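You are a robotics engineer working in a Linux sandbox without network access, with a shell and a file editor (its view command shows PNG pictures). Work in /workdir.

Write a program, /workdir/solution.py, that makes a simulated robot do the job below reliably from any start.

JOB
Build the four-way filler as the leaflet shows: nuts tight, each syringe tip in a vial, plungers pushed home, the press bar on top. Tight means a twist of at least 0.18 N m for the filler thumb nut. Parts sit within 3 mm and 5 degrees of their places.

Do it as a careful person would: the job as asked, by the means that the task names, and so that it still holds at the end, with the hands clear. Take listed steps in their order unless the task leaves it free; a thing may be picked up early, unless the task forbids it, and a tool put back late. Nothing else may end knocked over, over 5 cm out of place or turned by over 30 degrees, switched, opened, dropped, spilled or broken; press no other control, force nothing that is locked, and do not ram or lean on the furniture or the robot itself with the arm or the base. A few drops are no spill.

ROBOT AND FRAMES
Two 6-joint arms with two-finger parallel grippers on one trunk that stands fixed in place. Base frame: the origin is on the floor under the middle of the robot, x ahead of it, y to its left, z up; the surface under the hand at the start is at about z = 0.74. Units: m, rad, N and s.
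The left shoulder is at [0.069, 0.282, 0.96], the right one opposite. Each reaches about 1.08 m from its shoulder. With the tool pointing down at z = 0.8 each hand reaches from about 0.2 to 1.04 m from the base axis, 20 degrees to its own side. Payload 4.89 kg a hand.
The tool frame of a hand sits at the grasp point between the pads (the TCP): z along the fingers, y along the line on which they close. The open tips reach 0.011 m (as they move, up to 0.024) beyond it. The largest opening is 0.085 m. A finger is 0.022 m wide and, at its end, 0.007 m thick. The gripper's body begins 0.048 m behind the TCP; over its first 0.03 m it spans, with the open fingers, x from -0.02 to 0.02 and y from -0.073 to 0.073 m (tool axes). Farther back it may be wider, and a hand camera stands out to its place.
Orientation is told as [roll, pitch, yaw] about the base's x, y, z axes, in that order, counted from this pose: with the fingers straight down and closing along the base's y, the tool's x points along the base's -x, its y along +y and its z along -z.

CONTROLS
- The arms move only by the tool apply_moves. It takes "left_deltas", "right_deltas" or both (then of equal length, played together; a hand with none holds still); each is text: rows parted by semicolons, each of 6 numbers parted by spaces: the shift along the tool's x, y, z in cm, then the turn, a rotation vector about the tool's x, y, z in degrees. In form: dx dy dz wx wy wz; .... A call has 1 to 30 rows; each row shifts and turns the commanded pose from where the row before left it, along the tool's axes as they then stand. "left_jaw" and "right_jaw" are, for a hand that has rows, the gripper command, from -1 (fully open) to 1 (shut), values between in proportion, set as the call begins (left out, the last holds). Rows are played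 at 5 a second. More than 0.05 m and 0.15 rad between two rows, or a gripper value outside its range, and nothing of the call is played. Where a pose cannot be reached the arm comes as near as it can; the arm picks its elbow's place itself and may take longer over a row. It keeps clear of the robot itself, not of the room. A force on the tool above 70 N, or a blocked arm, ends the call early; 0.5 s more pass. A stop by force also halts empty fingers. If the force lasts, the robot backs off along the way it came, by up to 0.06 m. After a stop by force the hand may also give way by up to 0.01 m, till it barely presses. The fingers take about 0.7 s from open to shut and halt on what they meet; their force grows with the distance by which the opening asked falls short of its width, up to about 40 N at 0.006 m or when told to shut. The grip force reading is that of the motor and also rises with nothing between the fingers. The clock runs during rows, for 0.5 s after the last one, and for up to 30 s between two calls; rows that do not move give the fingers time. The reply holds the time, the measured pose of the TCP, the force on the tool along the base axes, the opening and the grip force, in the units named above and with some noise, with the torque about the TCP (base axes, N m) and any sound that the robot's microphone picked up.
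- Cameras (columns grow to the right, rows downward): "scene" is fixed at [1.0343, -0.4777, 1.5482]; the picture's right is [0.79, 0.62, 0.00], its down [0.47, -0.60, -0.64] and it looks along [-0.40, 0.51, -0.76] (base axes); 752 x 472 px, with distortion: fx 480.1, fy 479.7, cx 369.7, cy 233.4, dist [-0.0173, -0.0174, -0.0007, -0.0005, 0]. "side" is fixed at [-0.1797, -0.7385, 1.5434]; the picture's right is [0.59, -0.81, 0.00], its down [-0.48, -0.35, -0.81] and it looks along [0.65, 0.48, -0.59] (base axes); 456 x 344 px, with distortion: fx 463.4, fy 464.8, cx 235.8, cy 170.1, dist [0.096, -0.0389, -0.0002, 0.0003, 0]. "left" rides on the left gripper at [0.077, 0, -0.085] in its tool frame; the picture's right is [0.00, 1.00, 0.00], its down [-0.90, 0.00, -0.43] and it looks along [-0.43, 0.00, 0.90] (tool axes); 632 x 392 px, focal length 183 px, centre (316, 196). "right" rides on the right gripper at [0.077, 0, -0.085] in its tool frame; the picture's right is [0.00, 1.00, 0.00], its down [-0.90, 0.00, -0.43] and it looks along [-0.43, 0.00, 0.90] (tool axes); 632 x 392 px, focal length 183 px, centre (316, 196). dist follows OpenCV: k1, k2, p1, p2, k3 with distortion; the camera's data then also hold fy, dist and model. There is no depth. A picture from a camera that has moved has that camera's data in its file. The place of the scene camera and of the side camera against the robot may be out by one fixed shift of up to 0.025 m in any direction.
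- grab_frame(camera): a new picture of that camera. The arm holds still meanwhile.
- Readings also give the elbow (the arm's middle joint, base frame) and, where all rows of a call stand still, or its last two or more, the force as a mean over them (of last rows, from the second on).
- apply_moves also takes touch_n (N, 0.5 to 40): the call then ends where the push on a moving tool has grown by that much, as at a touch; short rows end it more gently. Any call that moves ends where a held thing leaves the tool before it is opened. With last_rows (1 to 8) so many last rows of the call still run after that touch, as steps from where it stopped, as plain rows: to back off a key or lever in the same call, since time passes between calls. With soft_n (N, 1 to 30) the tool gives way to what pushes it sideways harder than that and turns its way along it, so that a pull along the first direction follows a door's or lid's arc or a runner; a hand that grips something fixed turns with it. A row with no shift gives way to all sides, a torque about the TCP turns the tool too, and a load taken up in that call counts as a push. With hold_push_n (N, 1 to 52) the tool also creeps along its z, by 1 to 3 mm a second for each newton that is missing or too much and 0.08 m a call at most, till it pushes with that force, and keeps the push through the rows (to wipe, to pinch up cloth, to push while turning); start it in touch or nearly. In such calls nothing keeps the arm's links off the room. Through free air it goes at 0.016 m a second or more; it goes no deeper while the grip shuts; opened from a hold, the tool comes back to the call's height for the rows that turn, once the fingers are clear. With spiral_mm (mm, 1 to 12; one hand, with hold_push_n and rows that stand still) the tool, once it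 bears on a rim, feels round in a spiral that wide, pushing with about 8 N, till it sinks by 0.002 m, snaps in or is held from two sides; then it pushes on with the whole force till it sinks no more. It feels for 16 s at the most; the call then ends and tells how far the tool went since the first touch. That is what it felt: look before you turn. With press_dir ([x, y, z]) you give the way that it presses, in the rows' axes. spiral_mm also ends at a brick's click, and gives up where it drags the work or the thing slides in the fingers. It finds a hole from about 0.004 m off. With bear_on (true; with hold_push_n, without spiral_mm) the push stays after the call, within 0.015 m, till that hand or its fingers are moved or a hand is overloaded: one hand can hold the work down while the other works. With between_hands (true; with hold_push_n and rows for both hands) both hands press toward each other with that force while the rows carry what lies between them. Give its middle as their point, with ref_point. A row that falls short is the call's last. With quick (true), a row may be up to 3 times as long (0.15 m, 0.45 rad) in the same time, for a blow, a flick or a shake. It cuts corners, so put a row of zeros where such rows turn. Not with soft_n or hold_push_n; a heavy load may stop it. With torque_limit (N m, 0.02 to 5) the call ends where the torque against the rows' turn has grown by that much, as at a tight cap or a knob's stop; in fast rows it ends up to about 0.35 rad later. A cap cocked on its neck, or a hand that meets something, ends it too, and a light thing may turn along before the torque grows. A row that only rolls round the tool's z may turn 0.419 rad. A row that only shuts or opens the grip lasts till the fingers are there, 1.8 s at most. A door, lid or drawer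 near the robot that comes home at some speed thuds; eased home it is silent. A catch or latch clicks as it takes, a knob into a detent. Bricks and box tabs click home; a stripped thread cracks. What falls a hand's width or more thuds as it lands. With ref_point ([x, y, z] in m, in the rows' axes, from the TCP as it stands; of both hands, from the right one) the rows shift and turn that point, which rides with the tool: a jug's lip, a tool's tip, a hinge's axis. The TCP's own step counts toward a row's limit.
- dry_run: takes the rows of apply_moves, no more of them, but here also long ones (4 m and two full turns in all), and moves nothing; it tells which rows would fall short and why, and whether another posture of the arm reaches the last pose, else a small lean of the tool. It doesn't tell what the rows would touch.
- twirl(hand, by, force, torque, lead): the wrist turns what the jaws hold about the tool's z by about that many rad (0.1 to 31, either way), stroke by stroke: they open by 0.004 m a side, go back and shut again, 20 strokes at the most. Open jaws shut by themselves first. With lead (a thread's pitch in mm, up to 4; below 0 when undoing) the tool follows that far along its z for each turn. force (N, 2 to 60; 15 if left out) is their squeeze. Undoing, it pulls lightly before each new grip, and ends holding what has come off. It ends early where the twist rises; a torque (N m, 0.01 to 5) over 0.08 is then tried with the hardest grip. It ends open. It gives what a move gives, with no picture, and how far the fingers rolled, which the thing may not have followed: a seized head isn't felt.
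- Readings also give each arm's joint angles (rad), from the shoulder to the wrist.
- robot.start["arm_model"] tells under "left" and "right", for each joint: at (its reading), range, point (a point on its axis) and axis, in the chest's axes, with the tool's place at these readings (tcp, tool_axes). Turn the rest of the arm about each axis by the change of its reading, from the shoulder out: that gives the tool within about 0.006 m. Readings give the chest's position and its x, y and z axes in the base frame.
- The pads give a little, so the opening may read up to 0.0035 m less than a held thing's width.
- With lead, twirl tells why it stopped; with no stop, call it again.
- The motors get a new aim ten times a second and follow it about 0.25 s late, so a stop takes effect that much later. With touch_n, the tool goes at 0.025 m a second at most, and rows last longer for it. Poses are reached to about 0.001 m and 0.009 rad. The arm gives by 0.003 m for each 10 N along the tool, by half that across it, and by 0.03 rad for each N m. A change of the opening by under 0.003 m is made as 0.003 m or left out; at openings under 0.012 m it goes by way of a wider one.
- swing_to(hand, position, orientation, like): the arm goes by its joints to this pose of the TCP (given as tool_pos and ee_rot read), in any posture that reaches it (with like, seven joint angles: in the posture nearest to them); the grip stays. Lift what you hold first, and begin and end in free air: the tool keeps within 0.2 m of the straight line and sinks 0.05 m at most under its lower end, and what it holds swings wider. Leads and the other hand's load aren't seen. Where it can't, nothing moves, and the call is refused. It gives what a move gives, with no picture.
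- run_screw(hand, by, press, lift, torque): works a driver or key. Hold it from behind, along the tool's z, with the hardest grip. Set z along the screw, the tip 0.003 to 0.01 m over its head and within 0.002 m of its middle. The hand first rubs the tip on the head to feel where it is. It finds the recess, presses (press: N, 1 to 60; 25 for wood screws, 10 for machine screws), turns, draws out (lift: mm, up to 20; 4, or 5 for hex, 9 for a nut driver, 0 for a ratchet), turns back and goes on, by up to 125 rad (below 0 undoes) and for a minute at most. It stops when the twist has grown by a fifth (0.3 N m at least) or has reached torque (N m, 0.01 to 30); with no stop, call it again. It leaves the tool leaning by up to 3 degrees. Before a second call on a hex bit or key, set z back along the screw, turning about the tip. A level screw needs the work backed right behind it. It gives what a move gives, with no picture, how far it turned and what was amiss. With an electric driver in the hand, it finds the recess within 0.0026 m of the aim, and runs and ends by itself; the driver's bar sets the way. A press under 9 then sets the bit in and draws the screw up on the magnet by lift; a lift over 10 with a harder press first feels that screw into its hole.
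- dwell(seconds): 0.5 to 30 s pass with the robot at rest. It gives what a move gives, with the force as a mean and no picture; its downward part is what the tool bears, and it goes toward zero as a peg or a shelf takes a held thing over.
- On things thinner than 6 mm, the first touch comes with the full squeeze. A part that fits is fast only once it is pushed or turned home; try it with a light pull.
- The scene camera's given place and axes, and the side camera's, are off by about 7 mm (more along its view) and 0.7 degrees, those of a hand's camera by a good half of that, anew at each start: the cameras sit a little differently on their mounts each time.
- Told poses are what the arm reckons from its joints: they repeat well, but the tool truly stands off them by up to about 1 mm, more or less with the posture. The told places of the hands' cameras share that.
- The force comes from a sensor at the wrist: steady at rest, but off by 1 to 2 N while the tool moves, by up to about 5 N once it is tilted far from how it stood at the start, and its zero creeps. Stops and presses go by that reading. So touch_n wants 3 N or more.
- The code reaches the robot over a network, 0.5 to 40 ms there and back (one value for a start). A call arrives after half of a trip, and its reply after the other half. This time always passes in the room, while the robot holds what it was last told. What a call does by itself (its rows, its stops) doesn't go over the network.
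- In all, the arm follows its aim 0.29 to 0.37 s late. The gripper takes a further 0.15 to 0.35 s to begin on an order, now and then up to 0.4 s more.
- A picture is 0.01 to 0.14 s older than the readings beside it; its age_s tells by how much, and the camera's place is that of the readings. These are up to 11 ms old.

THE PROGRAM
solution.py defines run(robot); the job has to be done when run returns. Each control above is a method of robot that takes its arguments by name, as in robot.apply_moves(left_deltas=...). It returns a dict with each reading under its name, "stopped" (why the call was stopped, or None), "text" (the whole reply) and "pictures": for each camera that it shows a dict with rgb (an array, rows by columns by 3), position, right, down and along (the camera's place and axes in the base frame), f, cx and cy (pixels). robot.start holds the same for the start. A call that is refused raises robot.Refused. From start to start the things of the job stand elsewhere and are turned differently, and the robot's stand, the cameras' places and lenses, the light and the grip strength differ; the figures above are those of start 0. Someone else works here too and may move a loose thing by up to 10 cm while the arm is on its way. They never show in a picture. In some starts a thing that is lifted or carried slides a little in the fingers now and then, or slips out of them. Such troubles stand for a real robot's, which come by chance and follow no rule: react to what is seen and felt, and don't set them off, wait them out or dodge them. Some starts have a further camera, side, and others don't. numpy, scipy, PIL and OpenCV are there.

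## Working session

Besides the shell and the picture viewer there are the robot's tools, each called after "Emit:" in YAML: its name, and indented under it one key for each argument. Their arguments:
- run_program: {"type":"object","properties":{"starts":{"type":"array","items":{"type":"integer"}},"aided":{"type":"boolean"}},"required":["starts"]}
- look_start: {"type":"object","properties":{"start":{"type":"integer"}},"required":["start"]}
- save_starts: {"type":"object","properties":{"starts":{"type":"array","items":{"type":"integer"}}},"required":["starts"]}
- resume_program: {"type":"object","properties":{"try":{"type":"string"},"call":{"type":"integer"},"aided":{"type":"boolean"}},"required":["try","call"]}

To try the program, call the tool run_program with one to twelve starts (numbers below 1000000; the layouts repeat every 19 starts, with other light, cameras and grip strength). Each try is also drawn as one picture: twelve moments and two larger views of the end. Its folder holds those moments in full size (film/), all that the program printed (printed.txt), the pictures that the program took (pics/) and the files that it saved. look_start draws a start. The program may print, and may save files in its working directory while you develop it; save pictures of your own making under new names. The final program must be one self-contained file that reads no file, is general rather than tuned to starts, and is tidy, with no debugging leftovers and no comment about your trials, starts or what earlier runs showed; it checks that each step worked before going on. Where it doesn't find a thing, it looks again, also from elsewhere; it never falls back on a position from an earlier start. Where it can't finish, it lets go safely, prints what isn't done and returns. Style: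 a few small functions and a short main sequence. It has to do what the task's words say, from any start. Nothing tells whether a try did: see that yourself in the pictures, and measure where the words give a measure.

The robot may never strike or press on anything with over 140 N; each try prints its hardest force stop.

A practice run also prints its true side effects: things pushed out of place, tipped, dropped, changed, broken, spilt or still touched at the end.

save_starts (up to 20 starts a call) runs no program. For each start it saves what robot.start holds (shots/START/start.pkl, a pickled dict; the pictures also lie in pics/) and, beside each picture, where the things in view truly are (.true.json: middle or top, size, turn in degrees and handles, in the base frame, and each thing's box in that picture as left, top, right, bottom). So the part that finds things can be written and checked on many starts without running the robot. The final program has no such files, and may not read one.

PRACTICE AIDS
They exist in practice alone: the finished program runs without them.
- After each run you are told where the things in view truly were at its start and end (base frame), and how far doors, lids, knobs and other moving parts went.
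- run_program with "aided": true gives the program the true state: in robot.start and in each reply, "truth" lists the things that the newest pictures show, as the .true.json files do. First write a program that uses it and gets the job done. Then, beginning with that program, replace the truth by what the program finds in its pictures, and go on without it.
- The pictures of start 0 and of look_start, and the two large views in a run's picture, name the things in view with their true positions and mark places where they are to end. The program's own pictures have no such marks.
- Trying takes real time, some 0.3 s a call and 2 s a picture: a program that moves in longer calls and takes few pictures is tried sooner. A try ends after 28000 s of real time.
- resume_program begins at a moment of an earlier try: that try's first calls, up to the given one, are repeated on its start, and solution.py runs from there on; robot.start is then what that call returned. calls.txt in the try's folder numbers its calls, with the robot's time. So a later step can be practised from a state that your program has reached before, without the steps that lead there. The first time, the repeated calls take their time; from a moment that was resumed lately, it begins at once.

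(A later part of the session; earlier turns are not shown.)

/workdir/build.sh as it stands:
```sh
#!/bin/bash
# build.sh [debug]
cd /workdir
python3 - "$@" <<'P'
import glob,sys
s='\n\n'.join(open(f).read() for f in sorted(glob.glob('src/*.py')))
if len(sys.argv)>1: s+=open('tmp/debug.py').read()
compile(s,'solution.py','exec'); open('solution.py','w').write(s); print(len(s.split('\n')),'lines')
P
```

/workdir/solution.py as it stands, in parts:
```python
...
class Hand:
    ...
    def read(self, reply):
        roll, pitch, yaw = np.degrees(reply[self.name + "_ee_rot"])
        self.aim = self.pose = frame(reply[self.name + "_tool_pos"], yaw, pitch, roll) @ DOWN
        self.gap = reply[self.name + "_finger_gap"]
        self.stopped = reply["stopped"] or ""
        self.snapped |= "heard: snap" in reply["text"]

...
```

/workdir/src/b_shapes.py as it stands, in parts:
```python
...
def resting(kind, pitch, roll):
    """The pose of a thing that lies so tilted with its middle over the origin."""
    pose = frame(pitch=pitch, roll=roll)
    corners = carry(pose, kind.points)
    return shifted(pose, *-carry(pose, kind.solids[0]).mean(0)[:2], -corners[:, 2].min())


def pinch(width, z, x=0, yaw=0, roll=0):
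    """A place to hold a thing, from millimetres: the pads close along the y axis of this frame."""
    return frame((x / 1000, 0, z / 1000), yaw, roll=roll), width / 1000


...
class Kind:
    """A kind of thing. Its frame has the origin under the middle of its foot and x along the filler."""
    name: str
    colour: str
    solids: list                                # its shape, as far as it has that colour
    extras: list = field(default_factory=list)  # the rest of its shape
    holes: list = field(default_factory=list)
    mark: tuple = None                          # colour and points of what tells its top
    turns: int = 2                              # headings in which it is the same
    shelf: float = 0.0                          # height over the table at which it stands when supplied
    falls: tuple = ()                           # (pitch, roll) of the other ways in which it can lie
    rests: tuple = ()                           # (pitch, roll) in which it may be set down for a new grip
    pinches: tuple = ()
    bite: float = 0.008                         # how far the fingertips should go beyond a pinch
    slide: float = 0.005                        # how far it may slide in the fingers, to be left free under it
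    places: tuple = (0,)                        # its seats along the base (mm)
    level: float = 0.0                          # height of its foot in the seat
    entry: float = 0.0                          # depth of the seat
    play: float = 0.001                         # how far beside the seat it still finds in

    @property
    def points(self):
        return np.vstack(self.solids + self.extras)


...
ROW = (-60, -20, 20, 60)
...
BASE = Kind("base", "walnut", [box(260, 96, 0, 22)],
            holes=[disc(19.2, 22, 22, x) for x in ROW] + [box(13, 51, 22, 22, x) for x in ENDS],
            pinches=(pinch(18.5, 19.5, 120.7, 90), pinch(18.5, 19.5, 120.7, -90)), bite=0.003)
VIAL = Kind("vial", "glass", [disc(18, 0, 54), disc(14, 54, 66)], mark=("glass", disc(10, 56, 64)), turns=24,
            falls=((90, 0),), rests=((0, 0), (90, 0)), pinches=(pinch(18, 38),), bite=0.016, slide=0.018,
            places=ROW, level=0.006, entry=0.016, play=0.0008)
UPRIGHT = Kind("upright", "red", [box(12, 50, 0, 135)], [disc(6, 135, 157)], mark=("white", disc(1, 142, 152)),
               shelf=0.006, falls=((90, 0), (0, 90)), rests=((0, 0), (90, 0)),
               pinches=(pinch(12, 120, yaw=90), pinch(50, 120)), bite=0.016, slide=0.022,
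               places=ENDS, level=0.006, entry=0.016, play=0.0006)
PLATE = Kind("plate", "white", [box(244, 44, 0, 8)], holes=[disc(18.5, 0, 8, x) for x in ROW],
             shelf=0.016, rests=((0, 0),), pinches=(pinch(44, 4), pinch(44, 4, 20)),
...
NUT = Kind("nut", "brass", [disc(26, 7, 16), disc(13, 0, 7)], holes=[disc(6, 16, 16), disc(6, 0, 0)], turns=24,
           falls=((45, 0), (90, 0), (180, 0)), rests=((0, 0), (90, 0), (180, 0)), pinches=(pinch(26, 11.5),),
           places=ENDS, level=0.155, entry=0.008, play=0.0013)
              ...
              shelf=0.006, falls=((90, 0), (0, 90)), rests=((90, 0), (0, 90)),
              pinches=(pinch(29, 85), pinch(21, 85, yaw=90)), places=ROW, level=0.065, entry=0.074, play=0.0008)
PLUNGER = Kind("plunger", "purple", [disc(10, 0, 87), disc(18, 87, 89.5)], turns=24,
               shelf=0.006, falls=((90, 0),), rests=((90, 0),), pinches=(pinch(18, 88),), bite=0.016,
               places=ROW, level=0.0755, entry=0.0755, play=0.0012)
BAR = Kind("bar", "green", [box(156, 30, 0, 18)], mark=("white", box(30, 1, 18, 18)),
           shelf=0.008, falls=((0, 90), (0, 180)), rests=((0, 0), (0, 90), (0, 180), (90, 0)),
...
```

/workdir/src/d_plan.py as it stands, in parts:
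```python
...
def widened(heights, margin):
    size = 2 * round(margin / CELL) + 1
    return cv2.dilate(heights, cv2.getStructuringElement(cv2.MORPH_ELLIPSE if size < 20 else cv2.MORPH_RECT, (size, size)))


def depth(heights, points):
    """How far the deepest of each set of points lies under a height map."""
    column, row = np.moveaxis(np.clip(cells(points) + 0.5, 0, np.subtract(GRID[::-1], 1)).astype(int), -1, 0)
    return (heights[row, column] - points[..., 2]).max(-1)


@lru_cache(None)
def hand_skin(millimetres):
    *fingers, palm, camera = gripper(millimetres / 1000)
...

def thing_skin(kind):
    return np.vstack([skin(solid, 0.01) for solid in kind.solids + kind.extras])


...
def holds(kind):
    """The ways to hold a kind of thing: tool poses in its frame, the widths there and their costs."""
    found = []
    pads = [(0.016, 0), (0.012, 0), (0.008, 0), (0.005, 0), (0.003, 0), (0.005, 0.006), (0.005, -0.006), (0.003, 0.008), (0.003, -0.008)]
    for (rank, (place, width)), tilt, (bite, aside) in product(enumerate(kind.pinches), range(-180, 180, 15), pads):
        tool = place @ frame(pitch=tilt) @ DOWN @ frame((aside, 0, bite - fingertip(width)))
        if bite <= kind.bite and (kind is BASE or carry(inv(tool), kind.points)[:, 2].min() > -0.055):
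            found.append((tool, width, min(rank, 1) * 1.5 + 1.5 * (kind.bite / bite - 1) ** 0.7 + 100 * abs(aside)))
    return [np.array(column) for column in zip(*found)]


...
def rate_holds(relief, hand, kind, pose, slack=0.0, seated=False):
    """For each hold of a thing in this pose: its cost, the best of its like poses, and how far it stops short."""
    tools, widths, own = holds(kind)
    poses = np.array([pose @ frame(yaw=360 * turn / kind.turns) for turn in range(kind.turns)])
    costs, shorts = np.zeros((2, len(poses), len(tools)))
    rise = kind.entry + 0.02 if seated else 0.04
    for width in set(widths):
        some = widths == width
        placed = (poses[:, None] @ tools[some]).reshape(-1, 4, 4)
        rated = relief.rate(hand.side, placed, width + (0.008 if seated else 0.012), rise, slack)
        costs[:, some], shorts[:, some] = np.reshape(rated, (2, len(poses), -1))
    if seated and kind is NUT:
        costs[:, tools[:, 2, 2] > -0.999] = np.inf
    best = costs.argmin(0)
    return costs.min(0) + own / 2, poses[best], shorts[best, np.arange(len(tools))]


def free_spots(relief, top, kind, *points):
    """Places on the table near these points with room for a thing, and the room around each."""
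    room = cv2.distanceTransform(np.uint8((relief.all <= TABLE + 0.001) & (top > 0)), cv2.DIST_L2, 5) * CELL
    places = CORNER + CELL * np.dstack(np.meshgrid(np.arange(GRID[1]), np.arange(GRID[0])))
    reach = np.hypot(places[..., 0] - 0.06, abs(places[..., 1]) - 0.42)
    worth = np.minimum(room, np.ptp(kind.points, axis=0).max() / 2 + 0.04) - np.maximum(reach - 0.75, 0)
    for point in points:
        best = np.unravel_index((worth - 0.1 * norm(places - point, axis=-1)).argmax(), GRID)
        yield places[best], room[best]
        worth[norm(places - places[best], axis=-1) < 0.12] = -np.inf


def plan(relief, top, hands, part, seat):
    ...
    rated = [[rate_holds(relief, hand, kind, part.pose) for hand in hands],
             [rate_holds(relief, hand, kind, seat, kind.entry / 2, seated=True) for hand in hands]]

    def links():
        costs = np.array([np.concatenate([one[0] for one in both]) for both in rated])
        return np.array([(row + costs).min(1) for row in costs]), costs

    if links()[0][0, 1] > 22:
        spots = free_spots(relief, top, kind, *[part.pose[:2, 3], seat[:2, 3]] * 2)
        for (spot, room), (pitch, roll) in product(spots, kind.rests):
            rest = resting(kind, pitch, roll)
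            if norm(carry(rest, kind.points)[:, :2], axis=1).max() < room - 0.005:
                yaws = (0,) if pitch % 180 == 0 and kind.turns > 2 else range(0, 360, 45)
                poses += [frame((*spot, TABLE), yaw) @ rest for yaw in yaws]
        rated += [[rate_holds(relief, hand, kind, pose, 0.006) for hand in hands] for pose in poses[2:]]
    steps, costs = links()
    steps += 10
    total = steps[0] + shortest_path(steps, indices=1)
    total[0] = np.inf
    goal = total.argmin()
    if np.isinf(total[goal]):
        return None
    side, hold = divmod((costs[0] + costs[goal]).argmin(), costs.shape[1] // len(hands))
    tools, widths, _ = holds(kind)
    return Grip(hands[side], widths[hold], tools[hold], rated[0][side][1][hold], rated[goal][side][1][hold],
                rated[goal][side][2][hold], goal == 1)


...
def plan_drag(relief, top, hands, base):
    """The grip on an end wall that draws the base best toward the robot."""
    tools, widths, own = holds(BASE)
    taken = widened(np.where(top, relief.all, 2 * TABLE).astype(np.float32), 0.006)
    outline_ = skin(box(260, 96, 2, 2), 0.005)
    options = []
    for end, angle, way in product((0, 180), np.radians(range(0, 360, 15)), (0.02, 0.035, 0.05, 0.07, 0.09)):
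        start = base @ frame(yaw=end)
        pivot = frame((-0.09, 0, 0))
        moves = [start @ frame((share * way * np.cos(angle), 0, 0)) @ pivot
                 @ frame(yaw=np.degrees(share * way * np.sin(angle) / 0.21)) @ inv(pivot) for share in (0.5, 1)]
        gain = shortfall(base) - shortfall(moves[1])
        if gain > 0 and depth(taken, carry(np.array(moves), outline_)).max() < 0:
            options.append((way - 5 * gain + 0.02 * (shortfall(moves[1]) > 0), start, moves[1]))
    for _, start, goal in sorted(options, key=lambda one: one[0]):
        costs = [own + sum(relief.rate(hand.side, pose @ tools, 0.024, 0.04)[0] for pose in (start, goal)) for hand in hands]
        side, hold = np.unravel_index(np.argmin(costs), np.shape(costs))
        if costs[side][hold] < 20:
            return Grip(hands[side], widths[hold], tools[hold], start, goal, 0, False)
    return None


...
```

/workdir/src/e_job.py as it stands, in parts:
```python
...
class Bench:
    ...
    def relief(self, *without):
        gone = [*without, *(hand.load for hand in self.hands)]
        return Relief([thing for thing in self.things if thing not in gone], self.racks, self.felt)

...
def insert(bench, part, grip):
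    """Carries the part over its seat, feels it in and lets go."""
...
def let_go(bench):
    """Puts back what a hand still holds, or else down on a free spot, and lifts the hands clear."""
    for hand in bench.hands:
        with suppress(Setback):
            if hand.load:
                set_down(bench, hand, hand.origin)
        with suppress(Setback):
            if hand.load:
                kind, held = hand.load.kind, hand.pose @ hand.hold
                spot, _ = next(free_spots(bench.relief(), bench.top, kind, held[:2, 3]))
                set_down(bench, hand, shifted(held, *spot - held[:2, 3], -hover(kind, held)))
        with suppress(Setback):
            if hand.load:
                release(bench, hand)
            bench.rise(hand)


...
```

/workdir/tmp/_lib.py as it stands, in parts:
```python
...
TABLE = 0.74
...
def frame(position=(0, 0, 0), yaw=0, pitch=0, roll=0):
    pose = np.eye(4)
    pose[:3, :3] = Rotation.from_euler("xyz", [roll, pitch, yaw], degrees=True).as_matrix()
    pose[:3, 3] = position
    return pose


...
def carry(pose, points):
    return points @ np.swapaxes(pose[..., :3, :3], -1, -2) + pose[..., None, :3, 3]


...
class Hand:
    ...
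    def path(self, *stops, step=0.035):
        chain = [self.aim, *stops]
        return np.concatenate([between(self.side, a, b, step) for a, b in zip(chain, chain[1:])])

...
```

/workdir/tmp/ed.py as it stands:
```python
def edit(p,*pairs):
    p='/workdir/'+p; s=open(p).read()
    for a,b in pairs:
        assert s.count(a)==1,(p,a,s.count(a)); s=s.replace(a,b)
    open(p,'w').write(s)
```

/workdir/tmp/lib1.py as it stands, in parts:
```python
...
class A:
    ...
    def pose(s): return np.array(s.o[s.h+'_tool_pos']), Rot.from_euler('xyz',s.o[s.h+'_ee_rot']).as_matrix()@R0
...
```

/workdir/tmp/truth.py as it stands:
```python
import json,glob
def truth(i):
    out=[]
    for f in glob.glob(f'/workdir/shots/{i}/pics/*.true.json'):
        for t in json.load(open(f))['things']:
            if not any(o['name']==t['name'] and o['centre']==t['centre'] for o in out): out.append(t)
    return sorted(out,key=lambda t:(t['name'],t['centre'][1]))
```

```bash
cd /workdir && cat tmp/debug.py; cat tmp/t21.py; cat tmp/lg.sh; cat tmp/data.py; ps aux | grep python | head
```

```text
# ---- development logging
import pickle as _pk, sys as _sys, traceback as _tb, time as _tm
np.set_printoptions(suppress=True, linewidth=200, precision=1)
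_D = dict(truth=[], n=0, views=[], fits=[], t=0, calls=0, depth=0)
_logf = open('log.txt', 'w')
def _log(*a): print(f"{_D['calls']:4d} {_D['t']:5.0f}", *a, file=_logf, flush=True)
def _mm(v): return np.array2string(np.asarray(v) * 1000, precision=1, suppress_small=True)
_print = print
def print(*a, **k):
    if 'file' not in k: _log('PRINT', *a)
    _print(*a, **k)
def _true(kind, pose, truth=None):
    pts = kind.points; c = carry(pose, ((pts.min(0) + pts.max(0)) / 2)[None])[0]
    T = [t for t in (truth or _D['truth'] or []) if t['name'].split()[-1] == kind.name]
    if not T: return ''
    t = min(T, key=lambda t: norm(c - t['centre']))
    return f"err{_mm(c - t['centre'])} tilt {lean(pose):.1f}/{t['tilt']}" + (f" yaw {(heading(pose) - t['yaw'] + 90) % 180 - 90:.1f}" if kind.turns == 2 else '')
class _Robot:
    def __init__(s, r): s.r = r; s.start = r.start; s.Refused = r.Refused
    def __getattr__(s, n):
        def f(**k):
            _D['calls'] += 1
            o = getattr(s.r, n)(**k); _D['t'] = o.get('t', _D['t']); _D['last'] = o
            if 'truth' in o and n == 'grab_frame': _D['truth'] = o['truth']
            if _D['calls'] > 3000: raise RuntimeError('too many calls')
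            heard = [l for l in o['text'].split('\n') if 'heard' in l]
            if heard or n == 'twirl' or (o.get('stopped') and ('touch_n' not in k or 'left the' in o['stopped'])):
                _log('  *', n, (o.get('stopped') or '')[:110], *([_mm(o[h+'_tool_pos']) for h in ('left', 'right') if h+'_deltas' in k]), *heard, *[l[:150] for l in o['text'].split('\n') if n == 'twirl' and 'roll' in l])
            return o
        return f
_look = Hand.look
def _l(s):
    v = _look(s); v.no = len(_D['views'])
    _D['views'].append(dict(hand=s.name, pose=s.pose, gap=s.gap, eye=s.eye, truth=_D['truth'], call=_D['calls'], colour=s.table_colour)); return v
Hand.look = _l
_fit = fit
def fit(views, kind, start, spread, axes=None, reach=5, floor=0.0, hands=()):
    pose, sup = _fit(views, kind, start, spread, axes, reach, floor, hands)
    who = _sys._getframe(1).f_code.co_name; who = _sys._getframe(2).f_code.co_name if who == 'refine' else who
    if who not in ('search', '<listcomp>', 'flange_turn'):
        _D['fits'].append(dict(who=who, views=[v.no for v in views], kind=kind.name, start=start, spread=spread, axes=axes, reach=reach, floor=floor, pose=pose))
        mv = Thing(kind, pose).middle - Thing(kind, start).middle
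        _log(f'  fit {who} {kind.name} v{views[-1].no} sup {sup:.2f} pl {0 if kind is FLANGE else plainness(views, kind, pose):.2f} moved{_mm(mv)}', _true(kind, pose), *[_mm(untwist(h.eye)) for h in hands])
    return pose, sup
def _wrap(name, after=None, before=None, owner=None):
    g = owner.__dict__[name] if owner else globals()[name]
    def f(*a, **k):
        if before: _log(name, before(*a, **k))
        r = g(*a, **k)
        if after: _log(name, after(r, *a, **k))
        return r
    setattr(owner, name, f) if owner else globals().__setitem__(name, f)
_wrap('mount', before=lambda b, k, p: f'======== {k.name} {p[0,3]*1000:.0f}')
_gs = lambda g, *a: g and f'{g.hand.name} w{g.width*1000:.0f} tilt {180-lean(g.start@g.tool):.0f}/{180-lean(g.goal@g.tool):.0f} seated {g.seated} short {g.short*1000:.0f} from{_mm(g.start[:3,3])} lean {lean(g.start):.0f} to{_mm(g.goal[:3,3])}'
_wrap('plan', _gs); _wrap('plan_drag', _gs)
_wrap('pick', lambda r, b, p, g, **k: f'gap {g.hand.gap*1000:.1f} off{_mm(untwist(g.hand.hold @ g.tool)[:3])}')
_lower = Hand.lower
def _lo(s, goal, force, slow=0.006):
    r = _lower(s, goal, force, slow); _D.setdefault('low', []).append(f"{r*1000:.1f}{'!' if s.stopped else ''}"); return r
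Hand.lower = _lo
def _lows(): return ' '.join(_D.pop('low', []))
_peck = peck
def peck(hand, goal, entry, play):
    tool = goal @ inv(hand.hold)
    _lows(); rec = dict(who='peck', kind=hand.load.kind.name, views=[len(_D['views']) - 1], tool=tool, hold=hand.hold, found=None); _D['fits'].append(rec)
    try: r = _peck(hand, goal, entry, play)
    finally: l = _lows().split(); _log('  peck', len(l), *l[:3], '..', *l[3:][-3:])
    rec['found'] = hand.pose; rec['n'] = len(l)
    _log('  in at', _mm(r[:3, 3] - tool[:3, 3])); return r
_wrap('release', before=lambda b, h, *a: f"{_lows()} F{_D['last'].get(h.name+'_ft_force')} M{_D['last'].get(h.name+'_moment')}")
_wrap('press', lambda r, *a: _lows()); _wrap('in_seat', lambda r, *a: r)
_wrap('flange_turn', lambda r, v, p: f'{r:.1f} true ' + _true(BARREL, p))
_lik = likeliest
def likeliest(kind, found, count, ph):
    r = _lik(kind, found, count, ph); more = _lik(kind, found, count + 1, ph)
    sc = lambda t: max(s for s, p in found if p is t.pose)
    _sys._getframe(1).f_code.co_name == 'find' and _D.get('lf') == (kind, len(found)) or _log('  found', kind.name, *[f'{sc(t):.2f}{_mm(t.middle).replace(" ",",").replace(",,",",")}L{lean(t.pose):.0f}' for t in more], _true(kind, r[0].pose) if count == 1 and r else ''); _D['lf'] = (kind, len(found)); return r
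_plan = plan
def plan(relief, top, hands, part, seat):
    b = _sys._getframe(1).f_locals['bench']; g = _plan(relief, top, hands, part, seat)
    _D['fits'].append(dict(who='plan', kind=part.kind.name, views=[len(_D['views']) - 1], part=b.things.index(part), seat=seat, ok=bool(g), things=[(t.kind.name, t.pose, t.seat) for t in b.things], maps=__import__('zlib').compress(_pk.dumps((b.racks, b.felt, b.top)))))
    return g
_run = run
def run(robot):
    t0 = _tm.time()
    try: _run(_Robot(robot))
    except Exception: _log(_tb.format_exc()); _print(_tb.format_exc()[-600:])
    _log('END', f'{_tm.time()-t0:.0f}s real')
    _pk.dump((_D['views'], _D['fits']), open('dbg.pkl', 'wb'))
# random fallen poses: does the planner get the part to its seat?
from t13 import *
import time,collections
rng=np.random.default_rng(int(sys.argv[2]) if len(sys.argv)>2 else 0); K={k.name:k for k in m.PARTS}[sys.argv[1]]
LIE={'vial':[(90,0),(180,0)],'upright':[(90,0),(0,90)],'plate':[(0,0),(180,0)],'nut':[(45,0),(90,0),(180,0),(0,0)],'barrel':[(86,0),(0,84)],'plunger':[(87,0)],'bar':[(0,90),(0,180),(0,0)]}[K.name]
IM=[]; res=collections.defaultdict(list); t0=time.time()
for s in (0,1,5,6,8,9,12,13,16):
    R=Run(m,f'runs/028_start{s}'); F=[f for f in R.F if f['who']=='plan' and f['kind']==K.name and f['ok']]
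    for lie in LIE:
        f=F[rng.integers(len(F))]; things,part,relief,top,H=state(m,R,f); a=part.pose[:2,3].copy()
        for _ in range(500):
            xy=a+(f['seat'][:2,3]-a)*rng.random()+rng.normal(0,.04,2)
            pose=m.frame((*xy,m.TABLE),rng.random()*360)@m.resting(K,*lie)
            if m.depth(relief.all,m.carry(pose,m.thing_skin(K)))<0.0005: break
        part.pose=pose; out=''
        for n in range(4):
            g=m.plan(relief,top,H,part,f['seat'])
            if g is None:
                out+='X'; c=sum(np.isfinite(m.rate_holds(relief,h,K,part.pose)[0]).sum() for h in H)
                im=show(m,relief,None,box=(.3,1.3,-.8,.8),sc=1); pts=m.cells(m.carry(part.pose,m.thing_skin(K))); top_=m.cells(m.carry(part.pose,K.pinches[0][0][None,:3,3]))[0]
                for p in pts: cv2.circle(im,(int(799-p[1]),int(499-p[0])),0,(255,255,255))
                cv2.circle(im,(int(799-top_[1]),int(499-top_[0])),3,(255,0,255),-1)
                im=im[50:400,150:650].copy(); cv2.putText(im,f'{K.name} {s} {lie} step{n} holds {c}',(5,20),0,.6,(255,255,255)); IM.append(im); break
            out+='S' if g.seated else 'r'
            if g.seated: break
            part.pose=g.goal
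        res[lie].append(out+(f'({s}:{xy.round(2)})' if out[-1]!='S' else ''))
for k,v in res.items(): print(K.name,k,*v)
IM and cv2.imwrite(f'tmp/o_{K.name}.png',grid(IM[:9],3))
print(f'{time.time()-t0:.0f}s')
#!/bin/bash
# lg.sh run before after [pattern]: log lines around PRINTs
grep -v "found \|find_leaflet" runs/$1/log.txt | grep -B$2 -A$3 -m${5:-3} "${4:-PRINT}" | cut -c1-170
import sys,glob,json,cv2,numpy as np
sys.path.insert(0,'/workdir/tmp')
from truth import truth
np.set_printoptions(suppress=True,linewidth=170,precision=3)
def pic(f):
    d=json.load(open(f.replace('.png','.json'))); d['rgb']=cv2.imread(f)[:,:,::-1].copy(); d['file']=f; return d
def survey(i):
    d=glob.glob(f'/workdir/runs/02[23]_start{i}')[0]
    return [pic(f) for f in sorted(glob.glob(d+'/pics/*.png')) if '/000_' not in f]
def things(i,n): return [t for t in truth(i) if t['name'].split()[-1]==n]
def tpose(t):
    from scipy.spatial.transform import Rotation as R
    T=np.eye(4); T[:3,:3]=R.from_euler('z',t['yaw'],degrees=True).as_matrix(); T[:3,3]=t['centre']; return T
def lib(*names):
    import types
    m=types.ModuleType('sol'); sys.modules['sol']=m
    src=''.join(open(f).read()+'\n\n' for f in sorted(glob.glob('/workdir/src/*.py')) if f.split('/')[-1][0] in names)
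    open('/workdir/tmp/_lib.py','w').write(src)
    exec(compile(src,'/workdir/tmp/_lib.py','exec'),m.__dict__); return m
class FakeHand:
    def __init__(s,name): s.name=name; s.eye=np.eye(4); s.gap=0.085; s.table_colour=np.array([100,120,145.]); s.side=1 if name=='left' else -1
CAM=np.eye(4); CAM[:3]=np.array([[0,1,0],[-0.9026,0,-0.4305],[-0.4305,0,0.9026],[0.077,0,-0.085]]).T
def mkview(m,d,H,gap=0.085):
    h=H['left' if '_left' in d['file'] else 'right']; C=np.eye(4); C[:3]=np.array([d[k] for k in ('right','down','along','position')]).T
    h.pose=C@np.linalg.inv(CAM); h.gap=gap; v=m.View(d,h); v.rgb=d['rgb']; v.file=d['file']; return v
def hands(): return {n:FakeHand(n) for n in ('left','right')}
def draw(m,v,kind,pose,im=None,sc=1,col=(255,0,255)):
    im=cv2.resize(v.rgb,None,fx=sc,fy=sc,interpolation=cv2.INTER_CUBIC) if im is None else im
    for u in m.outline(v,kind,pose)[2]: cv2.circle(im,tuple(int(x) for x in np.round((u+.5)*sc-.5)),0 if sc<3 else 1,col,-1)
    return im
def save(f,im): cv2.imwrite(f,np.ascontiguousarray(im[:,:,::-1]))
import pickle
class Run:
    def __init__(s,m,d):
        s.m=m; s.d=d; s.V,s.F=pickle.load(open(d+'/dbg.pkl','rb'))
        s.files=sorted((f for f in glob.glob(d+'/pics/*.png') if '/000_' not in f),key=lambda f:int(f.split('/')[-1].split('_')[0]))
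        s.K={k.name:k for k in (m.LEAFLET,m.BASE,*m.PARTS)}
    def view(s,i,eye=None):
        r=s.V[i]; h=FakeHand(r['hand']); h.pose=r['pose']; h.gap=r['gap']; h.table_colour=r['colour']
        h.eye=[v for v in s.V if v['hand']==r['hand']][-1]['eye'] if eye is None else eye
        d=pic(s.files[i]); v=s.m.View(d,h); v.rgb=d['rgb']; v.truth=r['truth']; v.no=i; v.tool=r['pose']; return v
    def true(s,kind,pose,i):
        pts=kind.points; c0=(pts.min(0)+pts.max(0))/2; c=s.m.carry(pose,c0[None])[0]
        T=[t for t in s.V[i]['truth'] or [] if t['name'].split()[-1]==kind.name]
        if not T: return None,None
        t=min(T,key=lambda t:np.linalg.norm(c-t['centre'])); return c-t['centre'],t
def crop(m,v,kind,poses,size=60,sc=5,img=None):
    c=v.project(m.Thing(kind,poses[0]).middle[None])[0][0]; x0,y0=np.round(c-size/2).astype(int)
    src=v.rgb if img is None else img
    im=cv2.warpAffine(src,np.float32([[sc,0,-x0*sc+(sc-1)/2],[0,sc,-y0*sc+(sc-1)/2]]),(int(size*sc),int(size*sc)),flags=cv2.INTER_CUBIC)
    for p,col in zip(poses,((255,0,255),(0,255,0),(0,255,255))):
        for u in m.outline(v,kind,p)[2]: cv2.circle(im,tuple(int(x) for x in np.round((u-(x0,y0)+.5)*sc-.5)),1,col,-1)
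    return im
def grid(ims,cols):
    ims=list(ims)
    while len(ims)%cols: ims.append(ims[0]*0)
    return np.vstack([np.hstack(ims[i:i+cols]) for i in range(0,len(ims),cols)])
def resurvey(m,R,first,last,prep=None,suspect=None):
    """offline Bench from the views first..last of a run"""
    views=[R.view(i) for i in range(first,last+1)]
    H={}
    for v in views: v.hand=H.setdefault(v.hand.name,v.hand)
    b=m.Bench.__new__(m.Bench); b.hands=[H['left'],H['right']]; b.things=[]; b.base=None; b.scan=lambda:views; b.look_around=lambda *a:[]
    b.racks,b.felt=np.full((2,*m.GRID),m.TABLE,np.float32); b.calibrated=False; b.part=None; b.phantoms=[]; b.calibrate=lambda:None
    for h in b.hands: h.load=None
    if prep: prep(b)
    b.identify(views); b.views=views; return b
def show(m,relief,f='/workdir/tmp/o.png',marks=(),box=(0.4,1.3,-0.7,0.6),sc=1.5):
    im=cv2.applyColorMap(np.uint8(np.clip(np.sqrt(np.clip((relief.all-m.TABLE)/0.25,0,1))*255,0,255)),cv2.COLORMAP_TURBO)
    for p in marks: cv2.circle(im,tuple(int(x) for x in m.cells(np.array(p))),2,(255,255,255),-1)
    (x0,y0),(x1,y1)=m.cells(np.array([[box[0],box[2]],[box[1],box[3]]])).astype(int)
    im=im[y0:y1,x0:x1].transpose(1,0,2)[::-1,::-1]
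    im=cv2.resize(np.ascontiguousarray(im),None,fx=sc,fy=sc,interpolation=cv2.INTER_NEAREST)
    if f: cv2.imwrite(f,im)
    return im
def state(m,R,f):
    """planner state of a logged plan call: things, part, relief, top, hands"""
    import zlib,types
    racks,felt,top=pickle.loads(zlib.decompress(f['maps']))
    things=[m.Thing(R.K[k],p,s) for k,p,s in f['things']]; part=things[f['part']]
    return things,part,m.Relief([t for t in things if t is not part],racks,felt),top,[types.SimpleNamespace(side=s,name=n) for s,n in((1,'left'),(-1,'right'))]
agent     7162  0.0  0.0   4320  2672 ?        S    04:08   0:00 grep python
```

```bash
cd /workdir && pkill -f t21.py; sleep 1; pkill -f t21.py; cat > /tmp/e1.py <<'P'
import sys; sys.path.insert(0,'/workdir/tmp')
from ed import edit
edit('src/b_shapes.py',
("""    pinches: tuple = ()
""","""    pinches: tuple = ()                         # where to hold it to mount it
    spares: tuple = ()                          # where else to hold it, only to lay it better
"""),
("""pinches=(pinch(18, 38),), bite=0.016, slide=0.018,
            places=ROW,""","""pinches=(pinch(18, 38),), spares=(pinch(18, 12),),
            bite=0.016, slide=0.018, places=ROW,"""),
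("""               pinches=(pinch(12, 120, yaw=90), pinch(50, 120)), bite=0.016, slide=0.022,
""","""               pinches=(pinch(12, 120, yaw=90), pinch(50, 120)), bite=0.016, slide=0.022,
               spares=(pinch(12, 70, yaw=90), pinch(50, 70), pinch(12, 25, yaw=90), pinch(50, 25)),
"""),
("""              pinches=(pinch(29, 85), pinch(21, 85, yaw=90)), places""","""              spares=(pinch(17.4, 55), pinch(17.4, 55, yaw=90), pinch(17.4, 22), pinch(17.4, 22, yaw=90)),
              pinches=(pinch(29, 85), pinch(21, 85, yaw=90)), places"""),
("""rests=((90, 0),), pinches=(pinch(18, 88),), bite=0.016,
""","""rests=((90, 0),), pinches=(pinch(18, 88),), bite=0.016,
               spares=(pinch(10, 55), pinch(10, 15)),
"""))
edit('src/d_plan.py',
("""tool poses in its frame, the widths there and their costs.\"\"\"""","""tool poses in its frame, the widths there, their costs and which are spares.\"\"\""""),
("product(enumerate(kind.pinches), range(-180, 180, 15), pads)","product(enumerate(kind.pinches + kind.spares), range(-180, 180, 15), pads)"),
("""            found.append((tool, width, min(rank, 1) * 1.5 + 1.5 * (kind.bite / bite - 1) ** 0.7 + 100 * abs(aside)))
""","""            cost = min(rank, 1) * 1.5 + 1.5 * (kind.bite / bite - 1) ** 0.7 + 100 * abs(aside)
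            found.append((tool, width, cost, rank >= len(kind.pinches)))
"""),
("""    tools, widths, own = holds(kind)
    poses =""","""    tools, widths, own, spare = holds(kind)
    poses ="""),
("""    if seated and kind is NUT:
        costs[:, tools[:, 2, 2] > -0.999] = np.inf
""","""    if seated:
        costs[:, spare | ((kind is NUT) & (tools[:, 2, 2] > -0.999))] = np.inf
"""),
("""    \"\"\"Places on the table near these points with room for a thing, and the room around each.\"\"\"""","""    \"\"\"The roomiest places for a thing on the table near these points.\"\"\""""),
("yield places[best], room[best]","yield places[best]"),
("""        spots = free_spots(relief, top, kind, *[part.pose[:2, 3], seat[:2, 3]] * 2)
        for (spot, room), (pitch, roll) in product(spots, kind.rests):
            rest = resting(kind, pitch, roll)
            if norm(carry(rest, kind.points)[:, :2], axis=1).max() < room - 0.005:
                yaws = (0,) if pitch % 180 == 0 and kind.turns > 2 else range(0, 360, 45)
                poses += [frame((*spot, TABLE), yaw) @ rest for yaw in yaws]
""","""        taken = occupied(relief, top)
        for spot, (pitch, roll) in product(free_spots(relief, top, kind, *[part.pose[:2, 3], seat[:2, 3]] * 2), kind.rests):
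            yaws = (0,) if pitch % 180 == 0 and kind.turns > 2 else range(0, 360, 45)
            laid = [frame((*spot, TABLE), yaw) @ resting(kind, pitch, roll) for yaw in yaws]
            poses += [pose for pose in laid if depth(taken, carry(pose, thing_skin(kind))) < 0.001]
"""),
("""def free_spots(""","""def occupied(relief, top):
    \"\"\"A height map that a thing on the table has to keep out of.\"\"\"
    return widened(np.where(top, relief.all, 2 * TABLE).astype(np.float32), 0.006)


def free_spots("""),
("    tools, widths, _ = holds(kind)\n","    tools, widths, *_ = holds(kind)\n"),
("""    tools, widths, own = holds(BASE)
    taken = widened(np.where(top, relief.all, 2 * TABLE).astype(np.float32), 0.006)
""","""    tools, widths, own, _ = holds(BASE)
    taken = occupied(relief, top)
"""),
("def thing_skin(kind):","@lru_cache(None)\ndef thing_skin(kind):"))
edit('src/e_job.py',("spot, _ = next(free_spots(","spot = next(free_spots("))
P
python3 /tmp/e1.py && cd tmp && nproc && (cd /workdir; for k in upright barrel plunger; do timeout 550 python3 tmp/t21.py $k > tmp/a_$k.txt 2>&1 & done; wait; cat tmp/a_upright.txt tmp/a_barrel.txt tmp/a_plunger.txt)
```

```text
2
upright (90, 0) rS rS rS X(6:[ 0.83 -0.18]) X(8:[ 0.98 -0.21]) rS rS rS rS
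upright (0, 90) S S rS S S S S S X(16:[ 0.83 -0.02])
54s
barrel (86, 0) S rS S rS rS rS X(12:[1.01 0.06]) S X(16:[0.84 0.11])
barrel (0, 84) S S rS rS S S rS rS rS
58s
plunger (87, 0) S X(1:[ 0.78 -0.07]) rS rS X(8:[0.82 0.09]) S X(12:[ 0.95 -0.01]) S S
46s
```

```bash
cd /workdir && python3 -c "
import cv2,numpy as np
ims=[cv2.imread(f'tmp/o_{k}.png') for k in ('upright','barrel','plunger')]
cv2.imwrite('tmp/o.png',np.vstack(ims))"
```

```text
(no output)
```

View /workdir/tmp/o.png

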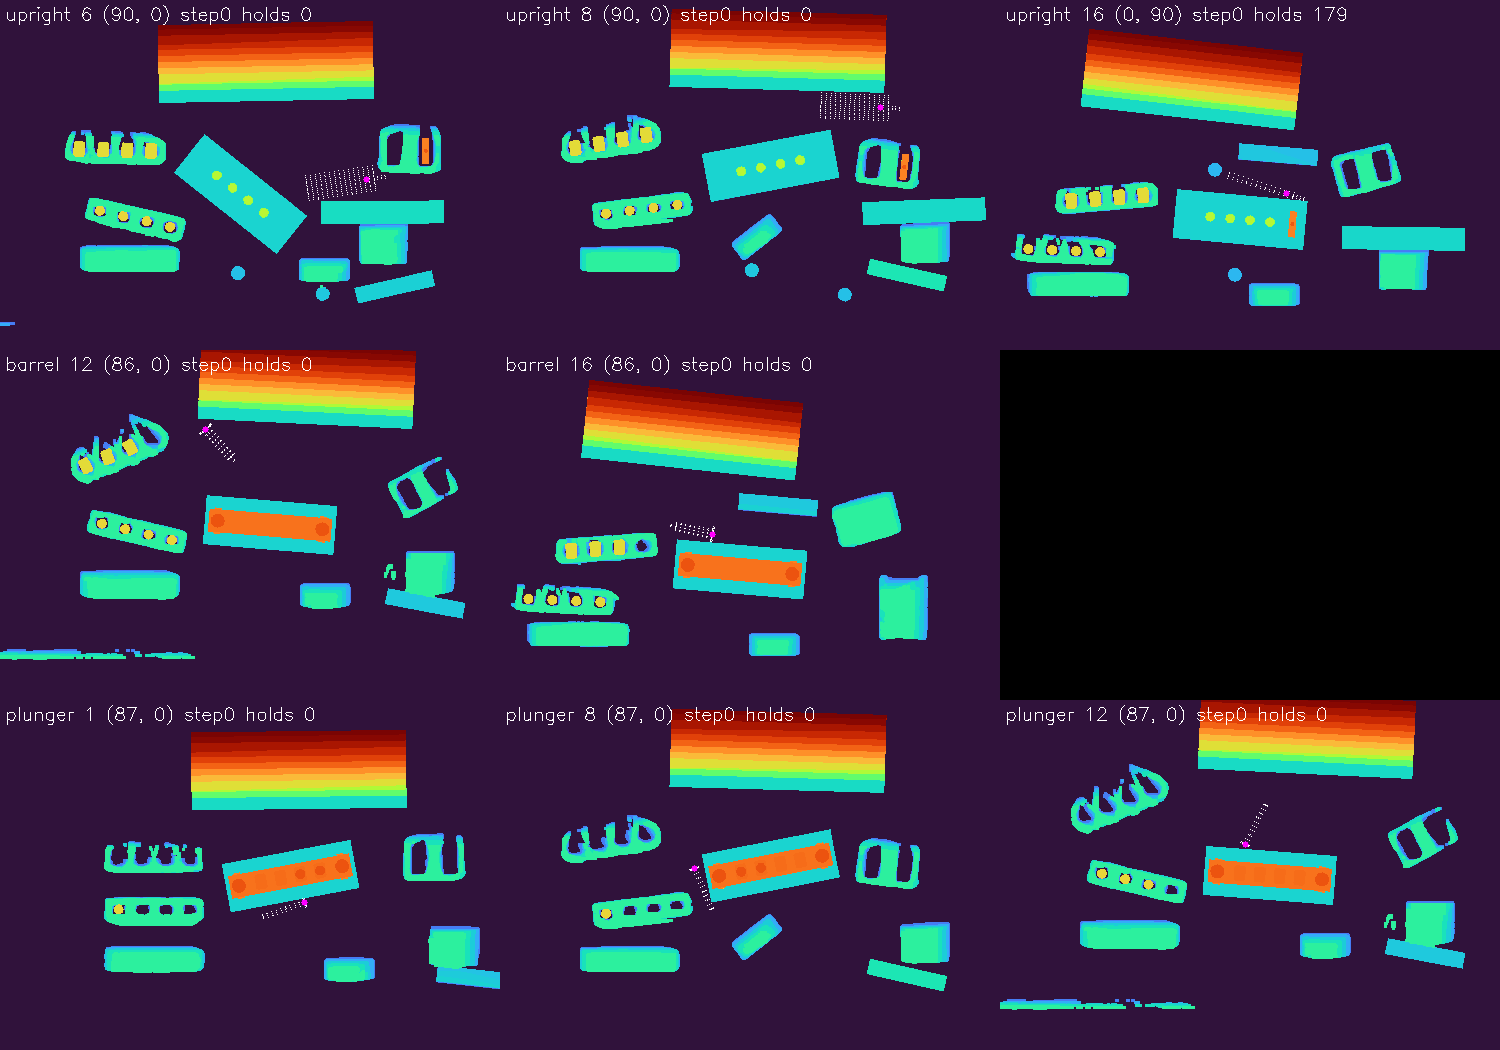

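```bash
cd /workdir && ./build.sh debug && python3 -c "
import ast;ast.parse(open('solution.py').read())" && cat tmp/stats.py && cat tmp/byaw.py
```

```text
1431 lines
# stats.py prefix : per kind: pick error, in-hand error before/after fit, pecks
import sys,glob,re,collections,numpy as np
S=collections.defaultdict(lambda:collections.defaultdict(list))
num=lambda s:np.array([float(x) for x in s.split()])
for f in sorted(glob.glob(f'runs/{sys.argv[1]}*/log.txt')):
    kind=None
    for l in open(f):
        k=re.search(r'======== (\w+)',l)
        if k: kind=k[1]
        k=re.search(r'fit (pick|see_load|track_base|\w*seat\w*) (\w+) v\d+ sup ([\d.]+) pl ([-\d.]+) moved\[(.*?)\] err\[(.*?)\]',l)
        if k:
            mv,e=num(k[5]),num(k[6])
            if np.linalg.norm(e)<15:
                S[kind][k[1]].append(np.hypot(*e[:2])); S[kind][k[1]+'_before'].append(np.hypot(*(e-mv)[:2]))
        k=re.search(r'  peck (\d+)',l)
        if k: S[kind]['pecks'].append(int(k[1]))
for kind,d in S.items():
    print(kind,*[f'{n} {np.median(d[n+"_before"]):.1f}>{np.median(d[n]):.1f}/{max(d[n+"_before"]):.1f}>{max(d[n]):.1f}' for n in d if n+'_before' in d],'pecks',sorted(d['pecks'])[::max(1,len(d['pecks'])//8)],max(d['pecks'],default=0))
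# byaw.py prefix : barrel yaw vs base over time
import sys,glob,pickle,re,numpy as np
for d in sorted(glob.glob(f'runs/{sys.argv[1]}*')):
    V,F=pickle.load(open(d+'/dbg.pkl','rb')); H={}
    for i,v in enumerate(V):
        b=[t for t in v['truth'] or [] if t['name'].endswith('base')]
        if b: base=b[0]
        for t in v['truth'] or []:
            if t['name'].endswith('barrel') and abs(t['centre'][2]-.848)<.003:
                a=np.radians(base['yaw']); r=np.subtract(t['centre'],base['centre'])
                k=round((r[0]*np.cos(a)+r[1]*np.sin(a))*50)*20
                y=round((t['yaw']-base['yaw']+90)%180-90)
                h=H.setdefault(k,[])
                if not h or h[-1][1]!=y: h.append((i,y))
    L=open(d+'/log.txt').read()
    print(d[5:],re.findall(r'reach_for barrel v(\d+).*yaw (\S+)',L),re.findall(r'plan \w+ (w2[19] tilt \S+)',L))
    for k in H: print('   ',k,*[f'v{i}:{y}' for i,y in H[k]])
```

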